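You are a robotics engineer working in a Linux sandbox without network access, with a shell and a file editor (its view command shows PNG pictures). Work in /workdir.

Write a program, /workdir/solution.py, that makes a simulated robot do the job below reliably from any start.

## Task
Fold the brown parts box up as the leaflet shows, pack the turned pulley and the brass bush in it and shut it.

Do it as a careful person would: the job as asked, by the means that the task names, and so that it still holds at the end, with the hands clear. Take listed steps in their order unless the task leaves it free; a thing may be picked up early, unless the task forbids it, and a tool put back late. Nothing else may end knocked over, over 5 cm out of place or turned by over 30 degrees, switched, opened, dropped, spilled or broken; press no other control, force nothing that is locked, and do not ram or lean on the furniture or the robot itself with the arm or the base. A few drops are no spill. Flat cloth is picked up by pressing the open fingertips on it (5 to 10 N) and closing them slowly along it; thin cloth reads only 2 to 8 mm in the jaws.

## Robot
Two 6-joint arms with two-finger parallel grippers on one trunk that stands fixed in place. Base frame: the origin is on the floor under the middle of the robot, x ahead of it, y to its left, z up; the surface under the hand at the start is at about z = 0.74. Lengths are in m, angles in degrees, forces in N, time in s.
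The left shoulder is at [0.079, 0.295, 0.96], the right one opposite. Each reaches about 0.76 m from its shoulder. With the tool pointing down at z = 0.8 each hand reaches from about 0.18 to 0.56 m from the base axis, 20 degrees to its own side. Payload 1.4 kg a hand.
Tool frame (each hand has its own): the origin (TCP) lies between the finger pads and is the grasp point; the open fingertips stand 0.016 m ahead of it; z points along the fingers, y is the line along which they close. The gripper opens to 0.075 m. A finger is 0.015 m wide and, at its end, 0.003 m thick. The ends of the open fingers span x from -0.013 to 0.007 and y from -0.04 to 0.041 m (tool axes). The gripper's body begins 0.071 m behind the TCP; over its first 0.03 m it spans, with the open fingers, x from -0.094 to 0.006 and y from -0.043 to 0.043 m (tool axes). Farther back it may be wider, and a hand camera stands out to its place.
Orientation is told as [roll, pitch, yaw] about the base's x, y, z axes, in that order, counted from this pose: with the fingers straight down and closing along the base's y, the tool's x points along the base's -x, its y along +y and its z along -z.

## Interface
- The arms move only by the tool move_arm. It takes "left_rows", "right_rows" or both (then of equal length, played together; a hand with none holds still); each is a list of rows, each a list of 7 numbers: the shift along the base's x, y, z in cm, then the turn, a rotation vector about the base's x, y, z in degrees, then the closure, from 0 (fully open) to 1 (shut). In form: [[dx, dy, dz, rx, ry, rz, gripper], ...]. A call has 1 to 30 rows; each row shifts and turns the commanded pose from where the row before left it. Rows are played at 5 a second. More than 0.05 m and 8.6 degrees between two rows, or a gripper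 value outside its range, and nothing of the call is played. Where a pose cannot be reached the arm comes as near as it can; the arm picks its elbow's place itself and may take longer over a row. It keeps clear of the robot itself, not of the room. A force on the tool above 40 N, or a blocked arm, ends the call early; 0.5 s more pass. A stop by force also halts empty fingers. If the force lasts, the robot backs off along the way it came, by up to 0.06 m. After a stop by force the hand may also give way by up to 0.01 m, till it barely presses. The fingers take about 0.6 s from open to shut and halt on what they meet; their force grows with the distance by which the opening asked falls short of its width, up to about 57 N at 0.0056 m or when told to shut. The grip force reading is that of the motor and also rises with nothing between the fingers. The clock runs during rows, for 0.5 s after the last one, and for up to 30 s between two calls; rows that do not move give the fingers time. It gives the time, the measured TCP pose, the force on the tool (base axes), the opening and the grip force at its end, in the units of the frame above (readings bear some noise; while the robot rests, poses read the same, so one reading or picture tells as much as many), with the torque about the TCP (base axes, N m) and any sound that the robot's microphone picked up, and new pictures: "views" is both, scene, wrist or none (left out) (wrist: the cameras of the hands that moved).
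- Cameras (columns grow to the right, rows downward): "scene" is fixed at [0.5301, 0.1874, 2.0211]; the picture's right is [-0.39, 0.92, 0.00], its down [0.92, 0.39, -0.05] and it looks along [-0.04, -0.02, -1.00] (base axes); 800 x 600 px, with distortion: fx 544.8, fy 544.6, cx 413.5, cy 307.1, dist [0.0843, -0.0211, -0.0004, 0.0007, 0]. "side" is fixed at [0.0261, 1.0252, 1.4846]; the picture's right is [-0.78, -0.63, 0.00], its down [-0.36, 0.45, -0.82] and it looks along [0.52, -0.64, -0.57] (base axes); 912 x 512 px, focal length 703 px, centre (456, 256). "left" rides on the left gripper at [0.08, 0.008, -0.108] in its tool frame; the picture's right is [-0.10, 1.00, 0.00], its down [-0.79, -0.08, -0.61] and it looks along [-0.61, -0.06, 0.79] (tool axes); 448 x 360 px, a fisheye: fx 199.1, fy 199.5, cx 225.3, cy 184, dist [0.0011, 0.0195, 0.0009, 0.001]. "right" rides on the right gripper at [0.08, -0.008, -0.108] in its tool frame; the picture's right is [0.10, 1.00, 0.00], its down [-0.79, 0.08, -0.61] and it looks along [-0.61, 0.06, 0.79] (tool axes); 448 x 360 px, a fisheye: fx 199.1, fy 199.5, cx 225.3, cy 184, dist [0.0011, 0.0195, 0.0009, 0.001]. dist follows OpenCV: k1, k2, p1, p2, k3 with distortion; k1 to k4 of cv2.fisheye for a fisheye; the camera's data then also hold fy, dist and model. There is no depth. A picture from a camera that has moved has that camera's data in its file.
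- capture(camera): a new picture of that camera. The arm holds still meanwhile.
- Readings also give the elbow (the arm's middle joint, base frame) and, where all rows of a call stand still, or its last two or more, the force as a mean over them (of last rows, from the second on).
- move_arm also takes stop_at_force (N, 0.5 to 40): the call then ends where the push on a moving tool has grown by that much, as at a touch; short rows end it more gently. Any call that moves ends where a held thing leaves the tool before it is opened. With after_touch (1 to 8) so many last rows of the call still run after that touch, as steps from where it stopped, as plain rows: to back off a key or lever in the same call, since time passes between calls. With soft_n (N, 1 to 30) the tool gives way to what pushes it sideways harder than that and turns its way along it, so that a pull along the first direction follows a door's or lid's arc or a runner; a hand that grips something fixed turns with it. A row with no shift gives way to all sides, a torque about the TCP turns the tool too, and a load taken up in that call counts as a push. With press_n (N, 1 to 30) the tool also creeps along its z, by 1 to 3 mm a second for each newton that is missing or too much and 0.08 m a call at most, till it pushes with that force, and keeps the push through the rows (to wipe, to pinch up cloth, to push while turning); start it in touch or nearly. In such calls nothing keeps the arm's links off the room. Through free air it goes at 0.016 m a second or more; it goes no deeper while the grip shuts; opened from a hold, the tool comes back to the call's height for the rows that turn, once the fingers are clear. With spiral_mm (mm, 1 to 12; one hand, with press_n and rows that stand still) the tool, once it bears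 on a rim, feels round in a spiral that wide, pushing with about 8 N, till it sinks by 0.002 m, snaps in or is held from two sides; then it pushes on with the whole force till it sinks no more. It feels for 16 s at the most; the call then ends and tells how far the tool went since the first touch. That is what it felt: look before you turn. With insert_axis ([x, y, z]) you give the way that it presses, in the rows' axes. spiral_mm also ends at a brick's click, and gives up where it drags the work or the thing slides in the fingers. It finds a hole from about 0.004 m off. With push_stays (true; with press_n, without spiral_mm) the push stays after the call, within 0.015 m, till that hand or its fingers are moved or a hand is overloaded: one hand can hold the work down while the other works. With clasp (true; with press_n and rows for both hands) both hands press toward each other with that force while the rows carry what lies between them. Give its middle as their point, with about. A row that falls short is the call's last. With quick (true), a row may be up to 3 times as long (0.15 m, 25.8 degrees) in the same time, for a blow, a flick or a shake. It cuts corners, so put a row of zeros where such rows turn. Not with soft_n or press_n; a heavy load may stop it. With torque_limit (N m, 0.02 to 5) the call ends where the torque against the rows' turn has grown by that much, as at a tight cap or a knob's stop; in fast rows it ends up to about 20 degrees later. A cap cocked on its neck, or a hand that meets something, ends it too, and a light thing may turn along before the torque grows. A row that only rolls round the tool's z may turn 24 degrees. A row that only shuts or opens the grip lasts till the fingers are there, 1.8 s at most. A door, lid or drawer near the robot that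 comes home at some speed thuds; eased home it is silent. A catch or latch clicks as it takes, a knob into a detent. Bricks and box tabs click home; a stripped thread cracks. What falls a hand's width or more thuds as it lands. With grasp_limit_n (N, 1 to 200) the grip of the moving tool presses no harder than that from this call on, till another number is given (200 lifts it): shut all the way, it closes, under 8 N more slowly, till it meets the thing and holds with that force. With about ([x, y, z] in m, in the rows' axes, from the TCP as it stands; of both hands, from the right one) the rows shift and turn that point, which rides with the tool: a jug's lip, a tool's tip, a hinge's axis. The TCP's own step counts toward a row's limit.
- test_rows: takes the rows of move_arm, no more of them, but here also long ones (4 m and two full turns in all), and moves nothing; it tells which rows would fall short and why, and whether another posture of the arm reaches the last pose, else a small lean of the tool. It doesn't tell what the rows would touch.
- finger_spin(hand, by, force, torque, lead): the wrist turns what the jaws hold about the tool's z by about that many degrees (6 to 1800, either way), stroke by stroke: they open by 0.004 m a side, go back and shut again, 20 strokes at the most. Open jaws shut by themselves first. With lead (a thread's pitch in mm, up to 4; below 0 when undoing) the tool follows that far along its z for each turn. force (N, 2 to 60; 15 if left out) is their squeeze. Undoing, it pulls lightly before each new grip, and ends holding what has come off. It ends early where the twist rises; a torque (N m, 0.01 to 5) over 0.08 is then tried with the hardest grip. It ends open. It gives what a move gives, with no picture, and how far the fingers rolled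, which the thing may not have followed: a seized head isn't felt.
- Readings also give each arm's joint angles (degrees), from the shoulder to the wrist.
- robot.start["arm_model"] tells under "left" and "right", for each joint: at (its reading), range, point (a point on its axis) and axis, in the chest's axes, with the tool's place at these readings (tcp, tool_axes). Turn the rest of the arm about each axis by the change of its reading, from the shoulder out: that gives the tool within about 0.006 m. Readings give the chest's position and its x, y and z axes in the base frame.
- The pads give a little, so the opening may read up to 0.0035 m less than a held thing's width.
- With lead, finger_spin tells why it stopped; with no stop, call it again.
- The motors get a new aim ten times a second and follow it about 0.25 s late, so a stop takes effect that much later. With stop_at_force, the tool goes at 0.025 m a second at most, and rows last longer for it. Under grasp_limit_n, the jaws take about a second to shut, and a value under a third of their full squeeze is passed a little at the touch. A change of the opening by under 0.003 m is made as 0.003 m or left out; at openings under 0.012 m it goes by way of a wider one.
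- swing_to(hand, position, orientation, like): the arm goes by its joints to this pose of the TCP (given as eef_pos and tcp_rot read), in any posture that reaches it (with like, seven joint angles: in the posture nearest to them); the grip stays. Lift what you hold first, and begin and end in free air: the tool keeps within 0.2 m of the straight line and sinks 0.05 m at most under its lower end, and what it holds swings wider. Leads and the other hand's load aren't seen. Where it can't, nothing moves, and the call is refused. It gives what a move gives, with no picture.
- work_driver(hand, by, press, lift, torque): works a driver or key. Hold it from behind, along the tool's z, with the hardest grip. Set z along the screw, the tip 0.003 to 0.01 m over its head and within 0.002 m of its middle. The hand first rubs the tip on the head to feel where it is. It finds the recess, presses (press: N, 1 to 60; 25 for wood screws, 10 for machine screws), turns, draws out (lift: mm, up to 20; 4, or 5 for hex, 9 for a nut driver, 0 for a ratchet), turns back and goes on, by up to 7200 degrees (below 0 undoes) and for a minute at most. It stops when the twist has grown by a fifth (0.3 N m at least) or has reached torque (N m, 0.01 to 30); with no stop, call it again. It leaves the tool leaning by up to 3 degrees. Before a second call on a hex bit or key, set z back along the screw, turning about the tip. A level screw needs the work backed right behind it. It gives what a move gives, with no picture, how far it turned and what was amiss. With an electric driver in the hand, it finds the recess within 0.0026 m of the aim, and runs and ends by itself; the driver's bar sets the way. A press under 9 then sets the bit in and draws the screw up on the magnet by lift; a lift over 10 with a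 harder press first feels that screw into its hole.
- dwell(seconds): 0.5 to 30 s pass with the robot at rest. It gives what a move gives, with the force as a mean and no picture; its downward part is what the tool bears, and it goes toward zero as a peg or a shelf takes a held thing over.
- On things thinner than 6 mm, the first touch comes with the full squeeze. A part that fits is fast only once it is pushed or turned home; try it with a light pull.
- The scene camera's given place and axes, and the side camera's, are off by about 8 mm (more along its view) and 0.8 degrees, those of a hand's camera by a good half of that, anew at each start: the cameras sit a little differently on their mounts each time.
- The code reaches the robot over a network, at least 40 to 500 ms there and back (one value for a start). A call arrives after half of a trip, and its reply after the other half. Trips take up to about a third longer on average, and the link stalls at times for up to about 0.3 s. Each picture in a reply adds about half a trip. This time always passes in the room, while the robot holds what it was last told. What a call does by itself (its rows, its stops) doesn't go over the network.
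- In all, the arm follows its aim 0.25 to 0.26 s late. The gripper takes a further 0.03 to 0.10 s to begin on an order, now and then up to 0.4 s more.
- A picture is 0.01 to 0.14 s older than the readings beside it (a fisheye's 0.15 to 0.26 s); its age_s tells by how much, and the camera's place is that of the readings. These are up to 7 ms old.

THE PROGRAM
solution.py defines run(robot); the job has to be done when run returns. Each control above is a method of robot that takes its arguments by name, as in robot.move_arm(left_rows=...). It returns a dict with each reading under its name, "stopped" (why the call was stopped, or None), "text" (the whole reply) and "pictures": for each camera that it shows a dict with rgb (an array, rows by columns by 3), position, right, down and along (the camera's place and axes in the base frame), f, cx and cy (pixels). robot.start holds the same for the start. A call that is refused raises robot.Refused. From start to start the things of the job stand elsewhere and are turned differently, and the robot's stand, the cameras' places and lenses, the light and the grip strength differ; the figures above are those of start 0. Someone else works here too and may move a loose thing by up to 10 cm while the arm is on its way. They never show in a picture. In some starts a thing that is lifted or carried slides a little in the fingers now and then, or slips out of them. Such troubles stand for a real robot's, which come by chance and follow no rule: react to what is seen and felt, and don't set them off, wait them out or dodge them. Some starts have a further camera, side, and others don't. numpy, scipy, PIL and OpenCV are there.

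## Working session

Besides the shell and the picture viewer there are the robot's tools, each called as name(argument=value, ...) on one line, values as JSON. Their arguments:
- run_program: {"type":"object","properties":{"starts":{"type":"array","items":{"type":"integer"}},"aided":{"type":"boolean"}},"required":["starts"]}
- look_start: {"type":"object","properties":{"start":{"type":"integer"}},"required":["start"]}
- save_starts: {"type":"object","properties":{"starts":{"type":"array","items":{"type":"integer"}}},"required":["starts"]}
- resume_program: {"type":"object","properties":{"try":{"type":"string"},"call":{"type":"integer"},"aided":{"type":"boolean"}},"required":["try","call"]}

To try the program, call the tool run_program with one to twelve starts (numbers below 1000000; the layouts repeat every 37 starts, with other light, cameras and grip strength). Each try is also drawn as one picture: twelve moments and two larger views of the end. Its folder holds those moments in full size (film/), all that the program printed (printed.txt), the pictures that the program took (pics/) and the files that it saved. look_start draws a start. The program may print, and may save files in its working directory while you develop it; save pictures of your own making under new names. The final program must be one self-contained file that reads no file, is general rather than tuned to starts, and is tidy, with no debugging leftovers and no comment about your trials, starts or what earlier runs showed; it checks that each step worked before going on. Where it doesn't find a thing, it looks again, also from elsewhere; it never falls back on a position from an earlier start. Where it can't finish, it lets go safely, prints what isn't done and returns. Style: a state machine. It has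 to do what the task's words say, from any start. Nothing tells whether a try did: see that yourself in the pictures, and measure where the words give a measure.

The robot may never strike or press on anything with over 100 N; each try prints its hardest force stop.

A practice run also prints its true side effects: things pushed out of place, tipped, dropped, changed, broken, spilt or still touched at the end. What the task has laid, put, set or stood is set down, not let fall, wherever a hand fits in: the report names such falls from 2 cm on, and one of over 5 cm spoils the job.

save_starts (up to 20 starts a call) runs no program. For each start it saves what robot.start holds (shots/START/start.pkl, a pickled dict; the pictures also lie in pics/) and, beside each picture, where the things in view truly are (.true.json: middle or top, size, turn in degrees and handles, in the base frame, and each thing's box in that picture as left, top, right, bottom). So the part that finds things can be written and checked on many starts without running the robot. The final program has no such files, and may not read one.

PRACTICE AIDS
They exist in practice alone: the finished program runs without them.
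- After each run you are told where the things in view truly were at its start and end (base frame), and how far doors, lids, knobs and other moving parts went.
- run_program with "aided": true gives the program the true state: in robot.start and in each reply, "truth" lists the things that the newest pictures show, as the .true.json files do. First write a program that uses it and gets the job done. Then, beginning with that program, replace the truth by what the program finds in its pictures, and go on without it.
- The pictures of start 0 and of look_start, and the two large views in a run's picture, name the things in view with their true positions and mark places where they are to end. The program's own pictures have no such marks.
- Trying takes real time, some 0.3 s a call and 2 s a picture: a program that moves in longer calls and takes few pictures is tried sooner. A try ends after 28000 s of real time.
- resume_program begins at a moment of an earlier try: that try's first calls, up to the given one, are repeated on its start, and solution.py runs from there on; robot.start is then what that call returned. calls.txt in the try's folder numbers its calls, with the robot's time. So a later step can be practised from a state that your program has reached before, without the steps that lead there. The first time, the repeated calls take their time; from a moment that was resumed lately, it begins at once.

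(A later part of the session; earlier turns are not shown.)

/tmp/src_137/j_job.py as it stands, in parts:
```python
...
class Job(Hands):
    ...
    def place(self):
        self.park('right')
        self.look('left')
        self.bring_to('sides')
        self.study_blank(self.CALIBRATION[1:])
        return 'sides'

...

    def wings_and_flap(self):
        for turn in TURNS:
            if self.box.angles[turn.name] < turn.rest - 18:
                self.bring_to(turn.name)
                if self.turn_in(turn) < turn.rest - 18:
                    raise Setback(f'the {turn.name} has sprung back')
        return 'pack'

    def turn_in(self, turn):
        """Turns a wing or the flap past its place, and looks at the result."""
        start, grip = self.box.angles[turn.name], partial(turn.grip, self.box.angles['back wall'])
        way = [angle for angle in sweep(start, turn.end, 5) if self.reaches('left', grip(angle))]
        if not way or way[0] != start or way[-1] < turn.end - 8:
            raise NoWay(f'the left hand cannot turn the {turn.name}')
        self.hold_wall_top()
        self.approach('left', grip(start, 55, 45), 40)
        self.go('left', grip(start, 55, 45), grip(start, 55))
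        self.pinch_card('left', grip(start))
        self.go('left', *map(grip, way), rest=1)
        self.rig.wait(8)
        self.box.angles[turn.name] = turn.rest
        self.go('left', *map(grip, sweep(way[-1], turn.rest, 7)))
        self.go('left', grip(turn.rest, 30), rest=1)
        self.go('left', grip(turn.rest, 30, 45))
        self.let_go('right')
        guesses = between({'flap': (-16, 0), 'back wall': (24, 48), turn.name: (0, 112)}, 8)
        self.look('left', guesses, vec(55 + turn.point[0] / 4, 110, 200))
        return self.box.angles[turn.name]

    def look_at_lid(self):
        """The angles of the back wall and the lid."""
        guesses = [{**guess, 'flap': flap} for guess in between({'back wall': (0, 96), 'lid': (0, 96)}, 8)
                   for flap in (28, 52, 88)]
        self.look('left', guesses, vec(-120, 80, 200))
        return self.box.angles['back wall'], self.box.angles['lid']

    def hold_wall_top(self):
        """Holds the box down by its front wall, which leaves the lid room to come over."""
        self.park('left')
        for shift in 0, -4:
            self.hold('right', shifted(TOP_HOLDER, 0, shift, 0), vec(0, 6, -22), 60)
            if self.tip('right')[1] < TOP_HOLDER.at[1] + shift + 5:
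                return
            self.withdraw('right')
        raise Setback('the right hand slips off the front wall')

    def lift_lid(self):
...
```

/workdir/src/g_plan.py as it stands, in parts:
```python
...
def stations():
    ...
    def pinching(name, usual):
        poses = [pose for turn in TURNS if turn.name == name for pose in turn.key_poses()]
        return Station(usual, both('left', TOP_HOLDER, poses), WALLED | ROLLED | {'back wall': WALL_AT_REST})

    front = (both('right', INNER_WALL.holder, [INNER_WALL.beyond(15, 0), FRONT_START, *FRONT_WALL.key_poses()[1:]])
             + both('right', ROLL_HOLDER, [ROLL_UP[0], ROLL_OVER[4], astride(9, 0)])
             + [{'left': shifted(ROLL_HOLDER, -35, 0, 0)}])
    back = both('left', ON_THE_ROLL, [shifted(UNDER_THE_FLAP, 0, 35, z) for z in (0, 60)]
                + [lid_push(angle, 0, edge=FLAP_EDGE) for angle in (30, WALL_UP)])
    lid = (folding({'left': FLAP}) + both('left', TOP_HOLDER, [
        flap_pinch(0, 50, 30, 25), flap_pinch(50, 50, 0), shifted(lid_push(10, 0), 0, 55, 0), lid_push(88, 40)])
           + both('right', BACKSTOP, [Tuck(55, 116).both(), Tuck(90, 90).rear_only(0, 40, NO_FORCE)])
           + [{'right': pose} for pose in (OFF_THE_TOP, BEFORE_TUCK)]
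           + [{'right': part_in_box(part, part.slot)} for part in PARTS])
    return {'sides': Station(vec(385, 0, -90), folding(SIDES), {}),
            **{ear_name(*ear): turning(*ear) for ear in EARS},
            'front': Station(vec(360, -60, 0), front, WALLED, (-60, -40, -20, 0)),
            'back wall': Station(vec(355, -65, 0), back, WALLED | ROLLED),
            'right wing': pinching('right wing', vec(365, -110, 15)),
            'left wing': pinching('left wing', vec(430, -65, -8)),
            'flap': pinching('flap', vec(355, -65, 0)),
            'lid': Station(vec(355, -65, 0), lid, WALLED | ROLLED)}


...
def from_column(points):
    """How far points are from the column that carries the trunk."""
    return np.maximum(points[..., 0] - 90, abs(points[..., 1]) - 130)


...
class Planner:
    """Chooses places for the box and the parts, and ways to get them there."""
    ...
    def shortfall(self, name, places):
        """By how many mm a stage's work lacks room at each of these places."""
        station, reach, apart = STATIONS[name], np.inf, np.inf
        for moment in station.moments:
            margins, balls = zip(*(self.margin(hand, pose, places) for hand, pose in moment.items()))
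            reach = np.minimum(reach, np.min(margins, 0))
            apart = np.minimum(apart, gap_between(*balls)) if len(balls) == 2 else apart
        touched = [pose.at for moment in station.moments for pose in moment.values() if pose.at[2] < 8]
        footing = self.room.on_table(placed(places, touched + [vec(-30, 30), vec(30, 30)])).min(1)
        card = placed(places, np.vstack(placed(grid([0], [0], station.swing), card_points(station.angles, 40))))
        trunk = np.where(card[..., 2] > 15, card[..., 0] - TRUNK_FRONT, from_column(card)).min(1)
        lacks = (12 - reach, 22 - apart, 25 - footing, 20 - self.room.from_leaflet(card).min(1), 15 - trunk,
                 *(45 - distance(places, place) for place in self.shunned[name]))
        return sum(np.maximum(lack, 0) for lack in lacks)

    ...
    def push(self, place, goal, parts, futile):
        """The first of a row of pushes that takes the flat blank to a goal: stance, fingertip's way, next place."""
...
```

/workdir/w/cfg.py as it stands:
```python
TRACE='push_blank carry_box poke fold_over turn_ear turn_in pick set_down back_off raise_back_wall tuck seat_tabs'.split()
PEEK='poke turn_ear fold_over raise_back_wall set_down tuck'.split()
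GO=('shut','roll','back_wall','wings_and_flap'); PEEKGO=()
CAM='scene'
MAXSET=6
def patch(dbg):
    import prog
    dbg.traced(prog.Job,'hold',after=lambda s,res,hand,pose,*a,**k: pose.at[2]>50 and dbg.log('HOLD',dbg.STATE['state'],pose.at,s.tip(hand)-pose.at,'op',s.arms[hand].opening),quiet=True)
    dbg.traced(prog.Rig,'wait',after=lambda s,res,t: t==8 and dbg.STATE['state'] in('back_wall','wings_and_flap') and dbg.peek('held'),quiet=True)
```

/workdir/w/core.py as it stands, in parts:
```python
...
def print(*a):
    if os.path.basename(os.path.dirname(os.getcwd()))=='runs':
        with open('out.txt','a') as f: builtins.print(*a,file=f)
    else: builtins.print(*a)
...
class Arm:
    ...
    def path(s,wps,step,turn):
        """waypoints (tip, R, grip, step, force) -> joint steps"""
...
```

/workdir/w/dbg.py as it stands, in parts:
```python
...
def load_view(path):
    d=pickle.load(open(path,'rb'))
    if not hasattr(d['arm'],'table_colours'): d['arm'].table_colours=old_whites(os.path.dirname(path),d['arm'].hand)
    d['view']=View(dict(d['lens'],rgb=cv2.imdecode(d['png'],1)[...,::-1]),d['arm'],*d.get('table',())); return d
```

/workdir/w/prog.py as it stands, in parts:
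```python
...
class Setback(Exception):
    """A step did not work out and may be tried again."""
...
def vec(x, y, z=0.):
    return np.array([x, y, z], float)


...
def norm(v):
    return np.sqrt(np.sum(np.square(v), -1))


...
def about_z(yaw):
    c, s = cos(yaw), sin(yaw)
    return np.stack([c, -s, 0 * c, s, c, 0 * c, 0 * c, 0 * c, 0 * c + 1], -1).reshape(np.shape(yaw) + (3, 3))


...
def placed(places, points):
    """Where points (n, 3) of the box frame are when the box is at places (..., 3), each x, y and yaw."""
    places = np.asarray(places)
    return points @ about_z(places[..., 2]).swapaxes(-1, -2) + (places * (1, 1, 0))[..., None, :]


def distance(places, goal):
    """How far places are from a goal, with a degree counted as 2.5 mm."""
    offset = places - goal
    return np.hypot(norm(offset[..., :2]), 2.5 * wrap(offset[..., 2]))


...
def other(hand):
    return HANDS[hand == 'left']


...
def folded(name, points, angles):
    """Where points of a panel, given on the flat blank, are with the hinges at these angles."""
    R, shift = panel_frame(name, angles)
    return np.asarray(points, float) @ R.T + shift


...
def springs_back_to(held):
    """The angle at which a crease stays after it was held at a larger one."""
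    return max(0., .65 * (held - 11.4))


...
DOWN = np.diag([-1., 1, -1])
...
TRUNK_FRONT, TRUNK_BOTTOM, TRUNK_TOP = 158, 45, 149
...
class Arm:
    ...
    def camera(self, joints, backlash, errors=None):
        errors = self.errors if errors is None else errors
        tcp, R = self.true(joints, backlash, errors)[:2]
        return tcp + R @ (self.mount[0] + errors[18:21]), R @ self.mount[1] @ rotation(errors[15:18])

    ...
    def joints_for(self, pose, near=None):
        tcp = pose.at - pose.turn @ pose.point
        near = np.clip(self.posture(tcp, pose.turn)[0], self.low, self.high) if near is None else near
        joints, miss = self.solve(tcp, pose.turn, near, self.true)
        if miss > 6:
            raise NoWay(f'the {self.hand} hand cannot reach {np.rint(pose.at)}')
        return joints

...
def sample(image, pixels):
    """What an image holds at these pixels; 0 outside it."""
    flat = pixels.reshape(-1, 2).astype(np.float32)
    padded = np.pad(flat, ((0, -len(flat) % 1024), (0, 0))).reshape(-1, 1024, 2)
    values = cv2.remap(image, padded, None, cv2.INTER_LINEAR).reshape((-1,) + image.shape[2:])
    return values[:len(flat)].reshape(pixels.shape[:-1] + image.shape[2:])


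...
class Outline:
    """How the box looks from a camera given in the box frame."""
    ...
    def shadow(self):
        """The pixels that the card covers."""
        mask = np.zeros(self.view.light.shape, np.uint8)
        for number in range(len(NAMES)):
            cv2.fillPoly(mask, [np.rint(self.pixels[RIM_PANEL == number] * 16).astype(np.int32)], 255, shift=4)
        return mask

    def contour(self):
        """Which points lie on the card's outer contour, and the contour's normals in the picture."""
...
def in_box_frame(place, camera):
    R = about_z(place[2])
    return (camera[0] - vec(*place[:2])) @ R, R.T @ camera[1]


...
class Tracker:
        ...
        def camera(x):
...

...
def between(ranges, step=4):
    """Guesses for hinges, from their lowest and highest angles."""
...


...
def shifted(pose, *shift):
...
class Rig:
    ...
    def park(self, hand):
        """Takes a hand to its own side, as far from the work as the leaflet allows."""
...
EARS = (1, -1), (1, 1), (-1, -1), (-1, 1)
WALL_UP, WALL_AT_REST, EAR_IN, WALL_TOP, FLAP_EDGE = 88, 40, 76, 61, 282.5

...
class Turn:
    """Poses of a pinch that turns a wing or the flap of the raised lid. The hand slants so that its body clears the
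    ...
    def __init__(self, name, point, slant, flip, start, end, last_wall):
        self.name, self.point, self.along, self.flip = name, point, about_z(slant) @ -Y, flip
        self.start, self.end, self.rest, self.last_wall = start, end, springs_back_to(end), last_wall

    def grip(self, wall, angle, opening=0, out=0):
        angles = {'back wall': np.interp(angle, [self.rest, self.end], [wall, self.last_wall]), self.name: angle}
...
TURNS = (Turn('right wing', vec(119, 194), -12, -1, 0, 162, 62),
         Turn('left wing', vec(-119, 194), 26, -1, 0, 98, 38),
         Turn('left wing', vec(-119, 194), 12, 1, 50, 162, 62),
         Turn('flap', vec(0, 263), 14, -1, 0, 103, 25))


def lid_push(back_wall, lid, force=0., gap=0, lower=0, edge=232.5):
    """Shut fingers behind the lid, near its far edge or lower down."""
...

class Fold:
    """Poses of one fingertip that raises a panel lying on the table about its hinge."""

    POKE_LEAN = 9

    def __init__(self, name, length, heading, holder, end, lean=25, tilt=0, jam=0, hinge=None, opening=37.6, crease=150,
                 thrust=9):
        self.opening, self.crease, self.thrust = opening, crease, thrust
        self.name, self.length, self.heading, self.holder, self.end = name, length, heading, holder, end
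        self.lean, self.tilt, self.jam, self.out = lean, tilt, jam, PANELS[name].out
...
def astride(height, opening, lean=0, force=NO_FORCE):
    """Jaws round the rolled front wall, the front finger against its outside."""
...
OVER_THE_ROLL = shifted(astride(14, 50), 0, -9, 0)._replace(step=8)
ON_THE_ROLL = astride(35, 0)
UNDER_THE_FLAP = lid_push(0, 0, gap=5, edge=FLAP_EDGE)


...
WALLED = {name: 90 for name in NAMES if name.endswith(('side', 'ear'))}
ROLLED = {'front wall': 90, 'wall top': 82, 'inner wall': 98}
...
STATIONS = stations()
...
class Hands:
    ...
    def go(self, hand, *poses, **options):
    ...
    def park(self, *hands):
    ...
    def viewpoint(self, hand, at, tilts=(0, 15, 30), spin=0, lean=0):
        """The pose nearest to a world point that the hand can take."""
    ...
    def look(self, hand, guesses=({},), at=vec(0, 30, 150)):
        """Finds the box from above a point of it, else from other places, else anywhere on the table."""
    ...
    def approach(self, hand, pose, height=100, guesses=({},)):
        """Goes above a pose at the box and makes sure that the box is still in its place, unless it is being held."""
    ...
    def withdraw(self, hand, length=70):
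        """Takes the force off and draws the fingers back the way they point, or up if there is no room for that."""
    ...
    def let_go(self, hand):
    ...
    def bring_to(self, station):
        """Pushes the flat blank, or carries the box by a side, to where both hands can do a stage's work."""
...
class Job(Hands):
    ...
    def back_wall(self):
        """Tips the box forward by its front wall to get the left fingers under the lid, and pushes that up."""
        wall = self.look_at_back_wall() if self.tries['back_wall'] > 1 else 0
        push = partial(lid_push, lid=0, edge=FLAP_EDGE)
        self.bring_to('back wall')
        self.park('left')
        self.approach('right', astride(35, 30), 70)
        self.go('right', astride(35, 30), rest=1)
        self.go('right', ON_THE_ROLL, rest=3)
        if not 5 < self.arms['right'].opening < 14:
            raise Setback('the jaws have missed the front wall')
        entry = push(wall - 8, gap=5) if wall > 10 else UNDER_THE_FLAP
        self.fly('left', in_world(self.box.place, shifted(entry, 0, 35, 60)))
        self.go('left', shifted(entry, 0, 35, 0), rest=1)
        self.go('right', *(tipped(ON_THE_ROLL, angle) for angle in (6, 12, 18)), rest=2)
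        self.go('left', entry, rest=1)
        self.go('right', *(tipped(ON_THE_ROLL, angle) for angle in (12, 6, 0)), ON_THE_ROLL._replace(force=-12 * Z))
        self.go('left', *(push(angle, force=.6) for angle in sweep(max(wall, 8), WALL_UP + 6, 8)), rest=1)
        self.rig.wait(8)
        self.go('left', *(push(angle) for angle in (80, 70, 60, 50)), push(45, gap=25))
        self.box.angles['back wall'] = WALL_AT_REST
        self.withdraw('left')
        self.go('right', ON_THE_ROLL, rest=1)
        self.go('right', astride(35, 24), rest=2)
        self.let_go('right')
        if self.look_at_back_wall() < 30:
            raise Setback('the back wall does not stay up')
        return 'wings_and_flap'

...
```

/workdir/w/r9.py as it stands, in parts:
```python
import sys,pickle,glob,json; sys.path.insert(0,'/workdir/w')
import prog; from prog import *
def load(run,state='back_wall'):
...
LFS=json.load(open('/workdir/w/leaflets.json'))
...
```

```bash
cd /workdir; cat > /tmp/e1.py <<'EOF'
import sys; sys.path.insert(0,'/workdir/w'); from ed import *
sub('f',"""class Fold:
    \"\"\"Poses of one fingertip""","""def flat_lid_push(back_wall, force=0., gap=0):
    \"\"\"Shut fingers behind the flap of the lid that is not creased yet, on the side away from the leaflet.\"\"\"
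    return shifted(lid_push(back_wall, 0, force, gap, edge=282.5), -30, 0, 0)


class Fold:
    \"\"\"Poses of one fingertip""")
sub('f',"WALL_UP, WALL_AT_REST, EAR_IN, WALL_TOP, FLAP_EDGE = 88, 40, 76, 61, 282.5","WALL_UP, WALL_AT_REST, EAR_IN, WALL_TOP = 88, 40, 76, 61")
sub('f',"UNDER_THE_FLAP = lid_push(0, 0, gap=5, edge=FLAP_EDGE)","UNDER_THE_FLAP = flat_lid_push(0, gap=5)")
sub('g',"""                + [lid_push(angle, 0, edge=FLAP_EDGE) for angle in (30, WALL_UP)])""","""                + [flat_lid_push(angle) for angle in (30, WALL_UP)])""")
sub('g',"back, WALLED | ROLLED),","back, WALLED | ROLLED | {'back wall': 10}),")
sub('g',"""        trunk = np.where(card[..., 2] > 15, card[..., 0] - TRUNK_FRONT, from_column(card)).min(1)
""","""        near = np.concatenate([card, placed(places, folded('left wing', [vec(-147, 200)], station.angles))], 1)
        trunk = np.where(near[..., 2] > 15, near[..., 0] - TRUNK_FRONT, from_column(near)).min(1)
""")
sub('j',"""        push = partial(lid_push, lid=0, edge=FLAP_EDGE)
""","")
sub('j',"""        self.approach('right', astride(35, 30), 70)
        self.go('right', astride(35, 30), rest=1)
        self.go('right', ON_THE_ROLL, rest=3)
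        if not 5 < self.arms['right'].opening < 14:""","""        self.approach('right', ROUND_THE_ROLL, 70)
        self.go('right', ROUND_THE_ROLL, rest=1)
        self.go('right', ON_THE_ROLL, rest=3)
        if not 6.5 < self.arms['right'].opening < 14:""")
sub('j',"entry = push(wall - 8, gap=5) if","entry = flat_lid_push(wall - 8, gap=5) if")
sub('j',"*(push(angle, force=.6) for angle in","*(flat_lid_push(angle, .6) for angle in")
sub('j',"*(push(angle) for angle in (80, 70, 60, 50)), push(45, gap=25))","*map(flat_lid_push, (80, 70, 60, 50)), flat_lid_push(45, gap=25))")
sub('j',"self.go('right', astride(35, 24), rest=2)\n        self.let_go('right')","self.go('right', ROUND_THE_ROLL, rest=2)\n        self.let_go('right')")
sub('f',"ON_THE_ROLL = astride(35, 0)\n","ON_THE_ROLL = astride(35, 0)\nROUND_THE_ROLL = ON_THE_ROLL._replace(opening=44)\n")
EOF
python3 /tmp/e1.py; ./build; cat > w/r10.py <<'EOF'
from r9 import *
cp=prog.card_points
seen=set()
for run in sorted(glob.glob('/workdir/runs/13[17]_start3*')+glob.glob('/workdir/runs/12[38]_start3*'),reverse=True):
    k=int(run[-4:])%37; LF=LFS.get(str(k))
    if k in seen and k not in (29,32,0,6,23,35): continue
    try: job=load(run,'ears')
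    except Exception as e: print(run,e); continue
    seen.add(k)
    def true_gap(pl,angles):
        Q=abs((placed(pl,cp(angles,10))-vec(*LF[:2]))@about_z(LF[2]))[...,:2]-(210,96.5)
        return int((norm(np.maximum(Q,0))+np.minimum(Q.max(-1),0)).min())
    P=Planner(job.rig,job.room); msg=[]
    for n in list(STATIONS)[5:]:
        b=P.places[n]; gb=true_gap(b,STATIONS[n].angles) if LF else 99; sf=P.shortfall(n,b[None])[0]
        wx=placed(b,cp(STATIONS[n].angles,10))[:,0].min()
        if distance(b,STATIONS[n].usual)>1 or gb<20 or sf>3: msg.append('%s %s lf%d x%d sf%d;'%(n,b.astype(int),gb,wx,sf))
    print(k,*msg,flush=True)
EOF
python3 w/r10.py
```

```text
35
33
32 front [360 -80   0] lf45 x223 sf0; right wing [ 385 -110   25] lf103 x190 sf0; left wing [430 -65  -8] lf8 x316 sf0;
29 front [360 -80   0] lf8 x223 sf0; back wall [375 -85  10] lf17 x206 sf1; right wing [ 305 -190   -5] lf179 x182 sf0; left wing [ 430 -125   -8] lf88 x316 sf2; flap [355 -65  10] lf46 x191 sf0; lid [335 -85  10] lf31 x165 sf11;
23
13
11
9 left wing [430 -85  -8] lf99 x316 sf0;
5 right wing [ 385 -130   25] lf231 x190 sf0; left wing [430 -85  -8] lf158 x316 sf0; lid [355 -65  10] lf137 x185 sf0;
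2
1
0
32 front [360 -80 -10] lf42 x247 sf0; right wing [ 385 -150   25] lf131 x190 sf0; left wing [430 -65  -8] lf8 x316 sf0;
29 front [360 -80   0] lf8 x223 sf0; back wall [375 -85  10] lf17 x206 sf1; right wing [ 305 -190   -5] lf179 x182 sf0; left wing [ 430 -105   -8] lf68 x316 sf0; flap [355 -65  10] lf46 x191 sf0; lid [ 355 -165   10] lf96 x185 sf5;
16
15 back wall [335 -65   0] lf181 x198 sf0; left wing [430 -85  -8] lf232 x316 sf0; lid [355 -85   0] lf193 x218 sf0;
14 front [380 -20  10] lf287 x210 sf0;
12
10
8
7
6
4
3
36
35
32 front [360 -80   0] lf45 x223 sf0; right wing [ 385 -110   25] lf103 x190 sf0; left wing [430 -65  -8] lf8 x316 sf0;
29 front [360 -60   0] lf-11 x223 sf0; back wall [375 -65  10] lf-2 x206 sf1; right wing [ 365 -150    5] lf124 x214 sf0; flap [335 -65   0] lf49 x198 sf0; lid [ 355 -145   10] lf77 x185 sf0;
23
0
/workdir/runs/123_start3846 list index out of range
34 front [400   0  20] lf169 x203 sf0; right wing [385 -90  15] lf309 x209 sf0; lid [355 -45   0] lf220 x218 sf0;
28 left wing [430 -85  -8] lf300 x316 sf0;
27
25 left wing [430 -85  -8] lf240 x316 sf0;
23
21 left wing [430 -85  -8] lf267 x316 sf0;
6
0
```

```bash
cd /workdir; cat > w/r11.py <<'EOF'
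from r9 import *
from dbg import load_view
job=load('/workdir/runs/137_start3933','wings_and_flap')
d=load_view('/workdir/runs/137_start3933/v090.pkl'); V=d['view']
free=np.ones(V.light.shape,bool); yy,xx=np.mgrid[:360,:448]; free&=~((yy>160)&(abs(xx-225)<(yy-160)*.7)); free&=np.hypot(xx-225,yy-184)<222
job.rig.arms['left'].command=(vec(290,300,170),DOWN); job.rig.arms['right'].command=(vec(290,-300,170),DOWN)
def study(name,place,hand,at,base,trues):
    arm=job.arms[hand]; pose=job.viewpoint(hand,placed(place,[at])[0]); cam=in_box_frame(place,arm.camera(arm.joints_for(pose),0*arm.backlash))
    A=np.arange(0,113,8); M={a:(Outline(V,cam,{**WALLED,**ROLLED,'back wall':38,**base,name:a}).shadow()>0)&free for a in A}
    out=[]
    for t in trues:
        x={a:int((M[a]^M[t]).sum()) for a in A if abs(a-t)>=24}; a=min(x,key=x.get); out.append('%d:%d@%d'%(t,x[a],a))
    o=Outline(V,cam,{**WALLED,**ROLLED,'back wall':38,**base,name:trues[1]}); us=o.contour()[0]&(sample(free.astype(np.float32),o.pixels)>.5)
    print(name,hand,at,'cam',cam[0].astype(int),*out,'contour',us.sum())
for at in [(25,110,200),(-40,110,200),(-100,110,200),(-60,0,200),(-60,200,200),(-120,80,200)]:
    study('left wing',vec(430,-65,-8),'left',vec(*at),{'right wing':93},(0,56,96))
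for at in [(0,30,200),(0,60,200),(60,30,200),(60,100,200),(-40,30,200),(30,0,200)]:
    study('left wing',vec(430,-65,-8),'right',vec(*at),{'right wing':93},(0,56,96))
for hand,at in [('left',(85,110,200)),('right',(0,30,200)),('right',(0,60,200)),('right',(60,30,200)),('right',(60,100,200))]:
    study('right wing',vec(365,-110,15),hand,vec(*at),{},(0,56,96))
for hand,at in [('left',(55,110,200)),('left',(55,60,200)),('left',(0,60,200)),('left',(0,160,200)),('left',(-60,160,200)),('left',(-120,80,200)),('right',(0,30,200)),('right',(0,60,200)),('right',(60,100,200)),('right',(0,150,200))]:
    study('flap',vec(355,-65,0),hand,vec(*at),{'right wing':93,'left wing':93},(0,56,32))
EOF
python3 w/r11.py
```

```text
left wing left [ 25. 110. 200.] cam [-77 164 298] 0:42@24 56:58@32 96:161@0 contour 220
left wing left [-40. 110. 200.] cam [-138  170  298] 0:632@24 56:637@80 96:104@72 contour 240
left wing left [-100.  110.  200.] cam [-168  162  325] 0:465@24 56:261@80 96:12@72 contour 228
left wing left [-60.   0. 200.] cam [-142   81  298] 0:14@24 56:27@8 96:8@72 contour 181
left wing left [-60. 200. 200.] cam [-140  232  325] 0:510@24 56:250@96 96:17@72 contour 210
left wing left [-120.   80.  200.] cam [-183  138  325] 0:474@24 56:210@80 96:21@72 contour 221
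left wing right [  0.  30. 200.] cam [-79 -51 304] 0:88@24 56:473@32 96:518@72 contour 186
left wing right [  0.  60. 200.] cam [-75 -24 304] 0:48@24 56:519@32 96:620@72 contour 163
left wing right [ 60.  30. 200.] cam [-43 -58 271] 0:135@24 56:546@32 96:1051@72 contour 158
left wing right [ 60. 100. 200.] cam [-34   1 271] 0:58@24 56:52@8 96:1476@72 contour 125
left wing right [-40.  30. 200.] cam [-114  -56  304] 0:147@24 56:524@32 96:280@72 contour 209
left wing right [ 30.   0. 200.] cam [-56 -73 304] 0:74@24 56:410@32 96:605@72 contour 168
right wing left [ 85. 110. 200.] cam [ 21 207 298] 0:644@24 56:583@32 96:815@72 contour 198
right wing right [  0.  30. 200.] cam [-75  -4 330] 0:9@24 56:11@32 96:177@72 contour 211
right wing right [  0.  60. 200.] cam [-72  20 330] 0:1@24 56:1@24 96:4@32 contour 193
right wing right [ 60.  30. 200.] cam [-46 -10 304] 0:42@64 56:46@8 96:613@72 contour 156
right wing right [ 60. 100. 200.] cam [-39  44 304] 0:177@72 56:94@24 96:710@72 contour 138
flap left [ 55. 110. 200.] cam [-34 184 298] 0:1377@24 56:241@104 32:1761@8 contour 191
flap left [ 55.  60. 200.] cam [-27 141 298] 0:270@24 56:681@104 32:427@0 contour 175
flap left [  0.  60. 200.] cam [-75 148 298] 0:604@24 56:875@112 32:940@8 contour 200
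flap left [  0. 160. 200.] cam [-66 215 325] 0:2428@24 56:136@104 32:1669@56 contour 181
flap left [-60. 160. 200.] cam [-119  222  325] 0:1982@24 56:177@104 32:1119@56 contour 199
flap left [-120.   80.  200.] cam [-158  157  325] 0:1360@24 56:367@112 32:1607@8 contour 197
flap right [  0.  30. 200.] cam [-81 -49 304] 0:129@40 56:502@0 32:103@8 contour 176
flap right [  0.  60. 200.] cam [-77 -23 304] 0:62@32 56:561@0 32:59@8 contour 148
flap right [ 60. 100. 200.] cam [-36   2 271] 0:307@40 56:847@0 32:212@8 contour 138
flap right [  0. 150. 200.] cam [-65  57 304] 0:249@24 56:1345@32 32:479@8 contour 138
```

```bash
cd /workdir; cat > /tmp/e2.py <<'EOF'
import sys; sys.path.insert(0,'/workdir/w'); from ed import *
cut('j',"    def wings_and_flap(self):","        start, grip = self.box.angles[turn.name]","""    def look_at_turn(self, name):
        hand, at = LOOKOUTS[name]
        self.park(other(hand))
        self.look(hand, between({'flap': (-16, 0), 'back wall': (24, 48), name: (0, 112)}, 8), at)
        return self.box.angles[name]

    def wings_and_flap(self):
        for turn in TURNS:
            if self.box.angles[turn.name] < turn.enough:
                self.bring_to(turn.name)
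                if self.tries['wings_and_flap'] == 1 or self.look_at_turn(turn.name) < turn.enough:
                    self.turn_in(turn)
                if self.look_at_turn(turn.name) < turn.enough:
                    raise Setback(f'the {turn.name} has sprung back')
        return 'pack'

    def turn_in(self, turn):
        \"\"\"Turns a wing or the flap far enough over to spring back to its place.\"\"\"
""")
cut('j',"        self.let_go('right')\n        guesses = between({'flap': (-16, 0)","    def look_at_lid(self):","        self.withdraw('right')\n\n")
sub('f',"""        self.start, self.end, self.rest, self.last_wall = start, end, springs_back_to(end), last_wall
""","""        self.start, self.end, self.rest, self.last_wall = start, end, springs_back_to(end), last_wall
        self.enough = self.rest - 18
""")
sub('f',"""         Turn('flap', vec(0, 263), 14, -1, 0, 103, 25))
""","""         Turn('flap', vec(0, 263), 14, -1, 0, 103, 25))
LOOKOUTS = {'right wing': ('left', vec(85, 110, 200)), 'left wing': ('right', vec(50, 30, 200)),
            'flap': ('left', vec(0, 60, 200))}
""")
EOF
python3 /tmp/e2.py; ./build; sed -n '/def look_at_turn/,/def look_at_lid/p' src/j_job.py; (python3 w/dry2.py 137_3951 v | tail -25 | cut -c1-400) ; python3 w/dry2.py 137_3924 137_3954 | cut -c1-400; cat w/cfg_full.py; grep -n "===== back_wall" runs/137_start39{24,45,51,55,22}/out.txt | awk '!s[substr($0,1,19)]++'
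```

```text
    def look_at_turn(self, name):
        hand, at = LOOKOUTS[name]
        self.park(other(hand))
        self.look(hand, between({'flap': (-16, 0), 'back wall': (24, 48), name: (0, 112)}, 8), at)
        return self.box.angles[name]

    def wings_and_flap(self):
        for turn in TURNS:
            if self.box.angles[turn.name] < turn.enough:
                self.bring_to(turn.name)
                if self.tries['wings_and_flap'] == 1 or self.look_at_turn(turn.name) < turn.enough:
                    self.turn_in(turn)
                if self.look_at_turn(turn.name) < turn.enough:
                    raise Setback(f'the {turn.name} has sprung back')
        return 'pack'

    def turn_in(self, turn):
        """Turns a wing or the flap far enough over to spring back to its place."""
        start, grip = self.box.angles[turn.name], partial(turn.grip, self.box.angles['back wall'])
        way = [angle for angle in sweep(start, turn.end, 5) if self.reaches('left', grip(angle))]
        if not way or way[0] != start or way[-1] < turn.end - 8:
            raise NoWay(f'the left hand cannot turn the {turn.name}')
        self.hold_wall_top()
        self.approach('left', grip(start, 55, 45), 40)
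        self.go('left', grip(start, 55, 45), grip(start, 55))
        self.pinch_card('left', grip(start))
        self.go('left', *map(grip, way), rest=1)
        self.rig.wait(8)
        self.box.angles[turn.name] = turn.rest
        self.go('left', *map(grip, sweep(way[-1], turn.rest, 7)))
        self.go('left', grip(turn.rest, 30), rest=1)
        self.go('left', grip(turn.rest, 30, 45))
        self.withdraw('right')

    def look_at_lid(self):
place 108 59 (235, ['park:997', 'park:1490', 'find:1720'])
push_blank [ 328.  -56. -105.]
push_blank [368. -44. -80.]
sides 222 102 (166, ['fly:1485', 'study_blank:1930', 'place:1960'])
ears 352 146 (22, ['fold_over:1664', 'sides:1969'])
carry_box [385. -20. -90.]
front_wall 667 263 (11, ['turn_ear:1694', 'ears:1979'])
carry_box [360. -80.   0.]
roll 771 299 (13, ['poke:1633', 'front_wall:2002'])
back_wall 844 340 (56, ['withdraw:1565', 'let_go:1568', 'roll:2041'])
carry_box [375. -85.  10.]
wings_and_flap 917 370 (51, ['back_wall:2102'])
carry_box [ 305. -190.   -5.]
carry_box [ 430. -125.   -8.]
carry_box [355. -65.  10.]
pack 1191 475 (106, ['turn_in:2140', 'wings_and_flap:2125'])
carry_box [335. -85.  10.]
check_lid 1298 534 (201, ['park:997', 'park:1490', 'pack:2197'])
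shut 1306 537 (148, ['fly:1485', 'look:1512', 'look_at_lid:2152'])
check_lid 1378 567 (17, ['shut:2245'])
The box is folded, packed and shut.
29 LEAFLET 8 [360. -80.   0.] carries 7
29 LOW r body come_down:1558 set_down:1826 -8; r body set_down:1827 pack:2205 -10; r body set_down:1830 pack:2205 -9;
29 [ 394.  -34. -108.] 2 7 t1390  set p [ 460. -360.] set b [ 320. -380.] set p [299. -88.] set b [364. -77.]
{'sides': (array([365., -40., -80.]), array([0.])), 'right front ear': (array([385., -20., -90.]), array([0.])), 'right back ear': (array([385.,   0., -90.]), array([0.])), 'left front ear': (array([385.,   0., -90.]), array([0.])), 'left back ear': (array([365., -20., -90.]), array([0.])), 'front': (array([360., -80.,   0.]), array([0.])), 'back wall': (array([375., -85.,  10.]), array([1.2693485
32 LEAFLET 28 [365.   0. -90.] carries 1
32 LOW r body turn_ear:1694 ears:1979 -4; r body turn_ear:1697 ears:1979 -4;
32 [ 348.   84. -154.] 3 1 t609  ears the left hand cannot turn the left back ear @1879 ears:1979 turn_ear:1689
TRACE='push_blank carry_box poke fold_over turn_ear turn_in pick set_down back_off raise_back_wall tuck seat_tabs'.split()
PEEK='poke turn_ear fold_over raise_back_wall set_down tuck'.split()
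GO=('shut','roll','back_wall','wings_and_flap'); PEEKGO=()
CAM='scene'
MAXSET=6
def patch(dbg):
    import prog
    dbg.traced(prog.Job,'hold',after=lambda s,res,hand,pose,*a,**k: pose.at[2]>50 and dbg.log('HOLD',dbg.STATE['state'],pose.at,s.tip(hand)-pose.at,'op',s.arms[hand].opening),quiet=True)
    dbg.traced(prog.Rig,'wait',after=lambda s,res,t: t==8 and dbg.STATE['state'] in('back_wall','wings_and_flap') and dbg.peek('held'),quiet=True)
runs/137_start3924/out.txt:157: 395  915.0 ===== back_wall
runs/137_start3945/out.txt:150: 379  941.0 ===== back_wall
runs/137_start3951/out.txt:168: 382  983.6 ===== back_wall
runs/137_start3955/out.txt:167: 382  838.6 ===== back_wall
runs/137_start3922/out.txt:150: 368  798.3 ===== back_wall
```

```bash
cd /workdir; cp w/cfg_full.py w/cfg.py; ./build; rm -rf /tmp/src_138; cp -r src /tmp/src_138
```

```text
(no output)
```

run_program(starts=[3959,3961,3970,3982,3988,3991,3992,3964,3974,3993,3973,3965], aided=true)

```text
start 3959: the program ran to its end; ended at 1327 s after 588 calls; force stops 0; side effects: none; picture: runs/138_start3959/film.png
truly, at the start (base frame, m): brown parts box middle [0.43, 0.181, 0.741], turned -91.0 degrees; turned pulley middle [0.38, -0.016, 0.748], turned 135.0 degrees; brown parts box inside top [0.432, 0.181, 0.743], turned -91.0 degrees; brass bush middle [0.573, -0.073, 0.749], turned -153.0 degrees; brown parts box wall top middle [0.307, 0.182, 0.741], turned to -0.0 degrees (shut 90.0, open 0.0); brown parts box front wall middle [0.339, 0.182, 0.741], turned to -0.0 degrees (shut 90.0, open 0.0); brown parts box inner wall middle [0.275, 0.183, 0.741], turned to -0.0 degrees (shut 90.0, open 0.0); brown parts box left front ear middle [0.344, 0.302, 0.741], turned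 to -0.0 degrees (shut 90.0, open 0.0); brown parts box left side middle [0.432, 0.301, 0.741], turned to -0.0 degrees (shut 90.0, open 0.0); brown parts box right front ear middle [0.341, 0.061, 0.741], turned to -0.0 degrees (shut 90.0, open 0.0); brown parts box right side middle [0.429, 0.06, 0.741], turned to -0.0 degrees (shut 90.0, open 0.0); brown parts box left back ear middle [0.519, 0.3, 0.741], turned to 0.0 degrees (shut 90.0, open 0.0); brown parts box back wall middle [0.521, 0.18, 0.741], turned to -0.0 degrees (shut 90.0, open 0.0); brown parts box right back ear middle [0.516, 0.059, 0.741], turned to 0.0 degrees (shut 90.0, open 0.0); brown parts box lid middle [0.607, 0.178, 0.741], turned to -0.0 degrees (shut 90.0, open 0.0); brown parts box left lid wing middle [0.611, 0.286, 0.741], turned to 0.0 degrees (shut 90.0, open 0.0)
truly, at the end (base frame, m): brown parts box middle [0.354, -0.062, 0.741], turned -1.0 degrees; turned pulley middle [0.314, -0.064, 0.751], turned 68.0 degrees; brass bush middle [0.377, -0.063, 0.752], turned -177.0 degrees; brown parts box left front ear middle [0.291, -0.12, 0.771], turned to 89.6 degrees (shut 90.0, open 0.0); brown parts box wall top middle [0.353, -0.121, 0.8], turned to 81.6 degrees (shut 90.0, open 0.0); brown parts box front wall middle [0.353, -0.124, 0.771], turned to 89.6 degrees (shut 90.0, open 0.0); brown parts box inner wall middle [0.353, -0.117, 0.772], turned to 97.6 degrees (shut 90.0, open 0.0); brown parts box lid flap middle [0.353, -0.112, 0.775], turned to 87.8 degrees (shut 90.0, open 0.0); brown parts box left side middle [0.262, -0.061, 0.771], turned to 89.5 degrees (shut 90.0, open 0.0); brown parts box left lid wing middle [0.267, -0.057, 0.779], turned to 91.2 degrees (shut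 90.0, open 0.0); brown parts box right front ear middle [0.415, -0.121, 0.771], turned to 89.6 degrees (shut 90.0, open 0.0); brown parts box left back ear middle [0.292, -0.003, 0.771], turned to 89.5 degrees (shut 90.0, open 0.0); brown parts box back wall middle [0.354, 0.001, 0.771], turned to 87.8 degrees (shut 90.0, open 0.0); brown parts box lid middle [0.354, -0.055, 0.8], turned to 92.0 degrees (shut 90.0, open 0.0); brown parts box right back ear middle [0.416, -0.004, 0.77], turned to 89.5 degrees (shut 90.0, open 0.0); brown parts box right lid wing middle [0.44, -0.059, 0.779], turned to 91.1 degrees (shut 90.0, open 0.0)
truly, parts that move: brown parts box wall top turns from 90 (shut) to 0 (open) degrees: -0 at the start, -0 to 97.4 on the way, 81.6 at the end; brown parts box front wall turns from 90 (shut) to 0 (open) degrees: -0 at the start, -0.1 to 90.4 on the way, 89.6 at the end; brown parts box inner wall turns from 90 (shut) to 0 (open) degrees: -0 at the start, -0 to 105.4 on the way, 97.6 at the end; brown parts box left front ear turns from 90 (shut) to 0 (open) degrees: -0 at the start, -29.6 to 139.5 on the way, 89.6 at the end; brown parts box left side turns from 90 (shut) to 0 (open) degrees: -0 at the start, -0 to 147.4 on the way, 89.5 at the end; brown parts box right front ear turns from 90 (shut) to 0 (open) degrees: -0 at the start, -36.6 to 139.3 on the way, 89.6 at the end; brown parts box right side turns from 90 (shut) to 0 (open) degrees: -0 at the start, -0 to 149.1 on the way, 90 at the end; brown parts box left back ear turns from 90 (shut) to 0 (open) degrees: 0 at the start, -29.6 to 148.1 on the way, 89.5 at the end
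The box is folded, packed and shut.

start 3961: the program ran to its end; ended at 1362 s after 604 calls; force stops 0; side effects: none; picture: runs/138_start3961/film.png
truly, at the start (base frame, m): brown parts box middle [0.345, 0.261, 0.741], turned 23.0 degrees; turned pulley middle [0.274, -0.133, 0.748], turned -126.0 degrees; brown parts box inside top [0.345, 0.263, 0.743], turned 23.0 degrees; brass bush middle [0.373, 0.022, 0.749], turned 128.0 degrees; brown parts box left back ear middle [0.2, 0.296, 0.741], turned to 0.0 degrees (shut 90.0, open 0.0); brown parts box back wall middle [0.31, 0.345, 0.741], turned to -0.0 degrees (shut 90.0, open 0.0); brown parts box left side middle [0.234, 0.215, 0.741], turned to -0.0 degrees (shut 90.0, open 0.0); brown parts box left lid wing middle [0.177, 0.385, 0.741], turned to 0.0 degrees (shut 90.0, open 0.0); brown parts box lid middle [0.277, 0.424, 0.741], turned to -0.0 degrees (shut 90.0, open 0.0); brown parts box left front ear middle [0.268, 0.134, 0.741], turned to -0.0 degrees (shut 90.0, open 0.0); brown parts box front wall middle [0.38, 0.178, 0.741], turned to -0.0 degrees (shut 90.0, open 0.0); brown parts box right back ear middle [0.422, 0.389, 0.741], turned to 0.0 degrees (shut 90.0, open 0.0); brown parts box lid flap middle [0.246, 0.499, 0.741], turned to -0.0 degrees (shut 90.0, open 0.0); brown parts box right side middle [0.456, 0.308, 0.741], turned to -0.0 degrees (shut 90.0, open 0.0); brown parts box right lid wing middle [0.376, 0.468, 0.741], turned to 0.0 degrees (shut 90.0, open 0.0); brown parts box wall top middle [0.393, 0.148, 0.741], turned to -0.0 degrees (shut 90.0, open 0.0)
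truly, at the end (base frame, m): brown parts box middle [0.365, -0.055, 0.741], turned 2.0 degrees; turned pulley middle [0.324, -0.057, 0.751], turned 169.0 degrees; brown parts box inside top [0.365, -0.053, 0.743], turned 2.0 degrees; brass bush middle [0.39, -0.054, 0.752], turned 34.0 degrees; brown parts box left front ear middle [0.304, -0.115, 0.771], turned to 89.6 degrees (shut 90.0, open 0.0); brown parts box wall top middle [0.367, -0.113, 0.8], turned to 89.0 degrees (shut 90.0, open 0.0); brown parts box front wall middle [0.367, -0.117, 0.771], turned to 89.5 degrees (shut 90.0, open 0.0); brown parts box inner wall middle [0.366, -0.109, 0.771], turned to 90.3 degrees (shut 90.0, open 0.0); brown parts box lid flap middle [0.366, -0.105, 0.775], turned to 87.6 degrees (shut 90.0, open 0.0); brown parts box left side middle [0.273, -0.057, 0.771], turned to 89.5 degrees (shut 90.0, open 0.0); brown parts box left lid wing middle [0.278, -0.053, 0.779], turned to 90.5 degrees (shut 90.0, open 0.0); brown parts box right front ear middle [0.429, -0.111, 0.771], turned to 89.6 degrees (shut 90.0, open 0.0); brown parts box left back ear middle [0.301, 0.002, 0.771], turned to 89.5 degrees (shut 90.0, open 0.0); brown parts box lid middle [0.365, -0.048, 0.799], turned to 92.2 degrees (shut 90.0, open 0.0); brown parts box back wall middle [0.363, 0.008, 0.771], turned to 87.8 degrees (shut 90.0, open 0.0); brown parts box right back ear middle [0.425, 0.005, 0.771], turned to 89.5 degrees (shut 90.0, open 0.0)
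truly, parts that move: brown parts box left back ear turns from 90 (shut) to 0 (open) degrees: 0 at the start, -33.7 to 147.2 on the way, 89.5 at the end; brown parts box back wall turns from 90 (shut) to 0 (open) degrees: -0 at the start, -1 to 90.4 on the way, 87.8 at the end; brown parts box left side turns from 90 (shut) to 0 (open) degrees: -0 at the start, -0 to 148.4 on the way, 89.5 at the end; brown parts box left lid wing turns from 90 (shut) to 0 (open) degrees: 0 at the start, 0 to 155.4 on the way, 90.5 at the end; brown parts box lid turns from 90 (shut) to 0 (open) degrees: -0 at the start, -0.1 to 92.2 on the way, 92.2 at the end; brown parts box left front ear turns from 90 (shut) to 0 (open) degrees: -0 at the start, -33.7 to 139.4 on the way, 89.6 at the end; brown parts box front wall turns from 90 (shut) to 0 (open) degrees: -0 at the start, -0.2 to 90.5 on the way, 89.5 at the end; brown parts box right back ear turns from 90 (shut) to 0 (open) degrees: 0 at the start, -28.2 to 147.6 on the way, 89.5 at the end
The box is folded, packed and shut.

start 3970: the program ran to its end; ended at 1381 s after 585 calls; force stops 0; side effects: none; picture: runs/138_start3970/film.png
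truly, at the start (base frame, m): brown parts box middle [0.454, 0.127, 0.741], turned -170.0 degrees; turned pulley middle [0.592, -0.205, 0.748], turned 77.0 degrees; brown parts box inside top [0.454, 0.126, 0.743], turned -170.0 degrees; brass bush middle [0.383, -0.175, 0.749], turned -36.0 degrees; brown parts box right front ear middle [0.32, 0.193, 0.741], turned to -0.0 degrees (shut 90.0, open 0.0); brown parts box right side middle [0.335, 0.106, 0.741], turned to -0.0 degrees (shut 90.0, open 0.0); brown parts box front wall middle [0.438, 0.217, 0.741], turned to -0.0 degrees (shut 90.0, open 0.0); brown parts box wall top middle [0.433, 0.249, 0.741], turned to -0.0 degrees (shut 90.0, open 0.0); brown parts box inner wall middle [0.427, 0.28, 0.741], turned to -0.0 degrees (shut 90.0, open 0.0); brown parts box right back ear middle [0.351, 0.02, 0.741], turned to 0.0 degrees (shut 90.0, open 0.0); brown parts box back wall middle [0.47, 0.038, 0.741], turned to -0.0 degrees (shut 90.0, open 0.0); brown parts box left front ear middle [0.558, 0.235, 0.741], turned to -0.0 degrees (shut 90.0, open 0.0); brown parts box left side middle [0.573, 0.148, 0.741], turned to -0.0 degrees (shut 90.0, open 0.0); brown parts box right lid wing middle [0.379, -0.068, 0.741], turned to 0.0 degrees (shut 90.0, open 0.0); brown parts box lid middle [0.485, -0.046, 0.741], turned to -0.0 degrees (shut 90.0, open 0.0); brown parts box left back ear middle [0.588, 0.062, 0.741], turned to 0.0 degrees (shut 90.0, open 0.0)
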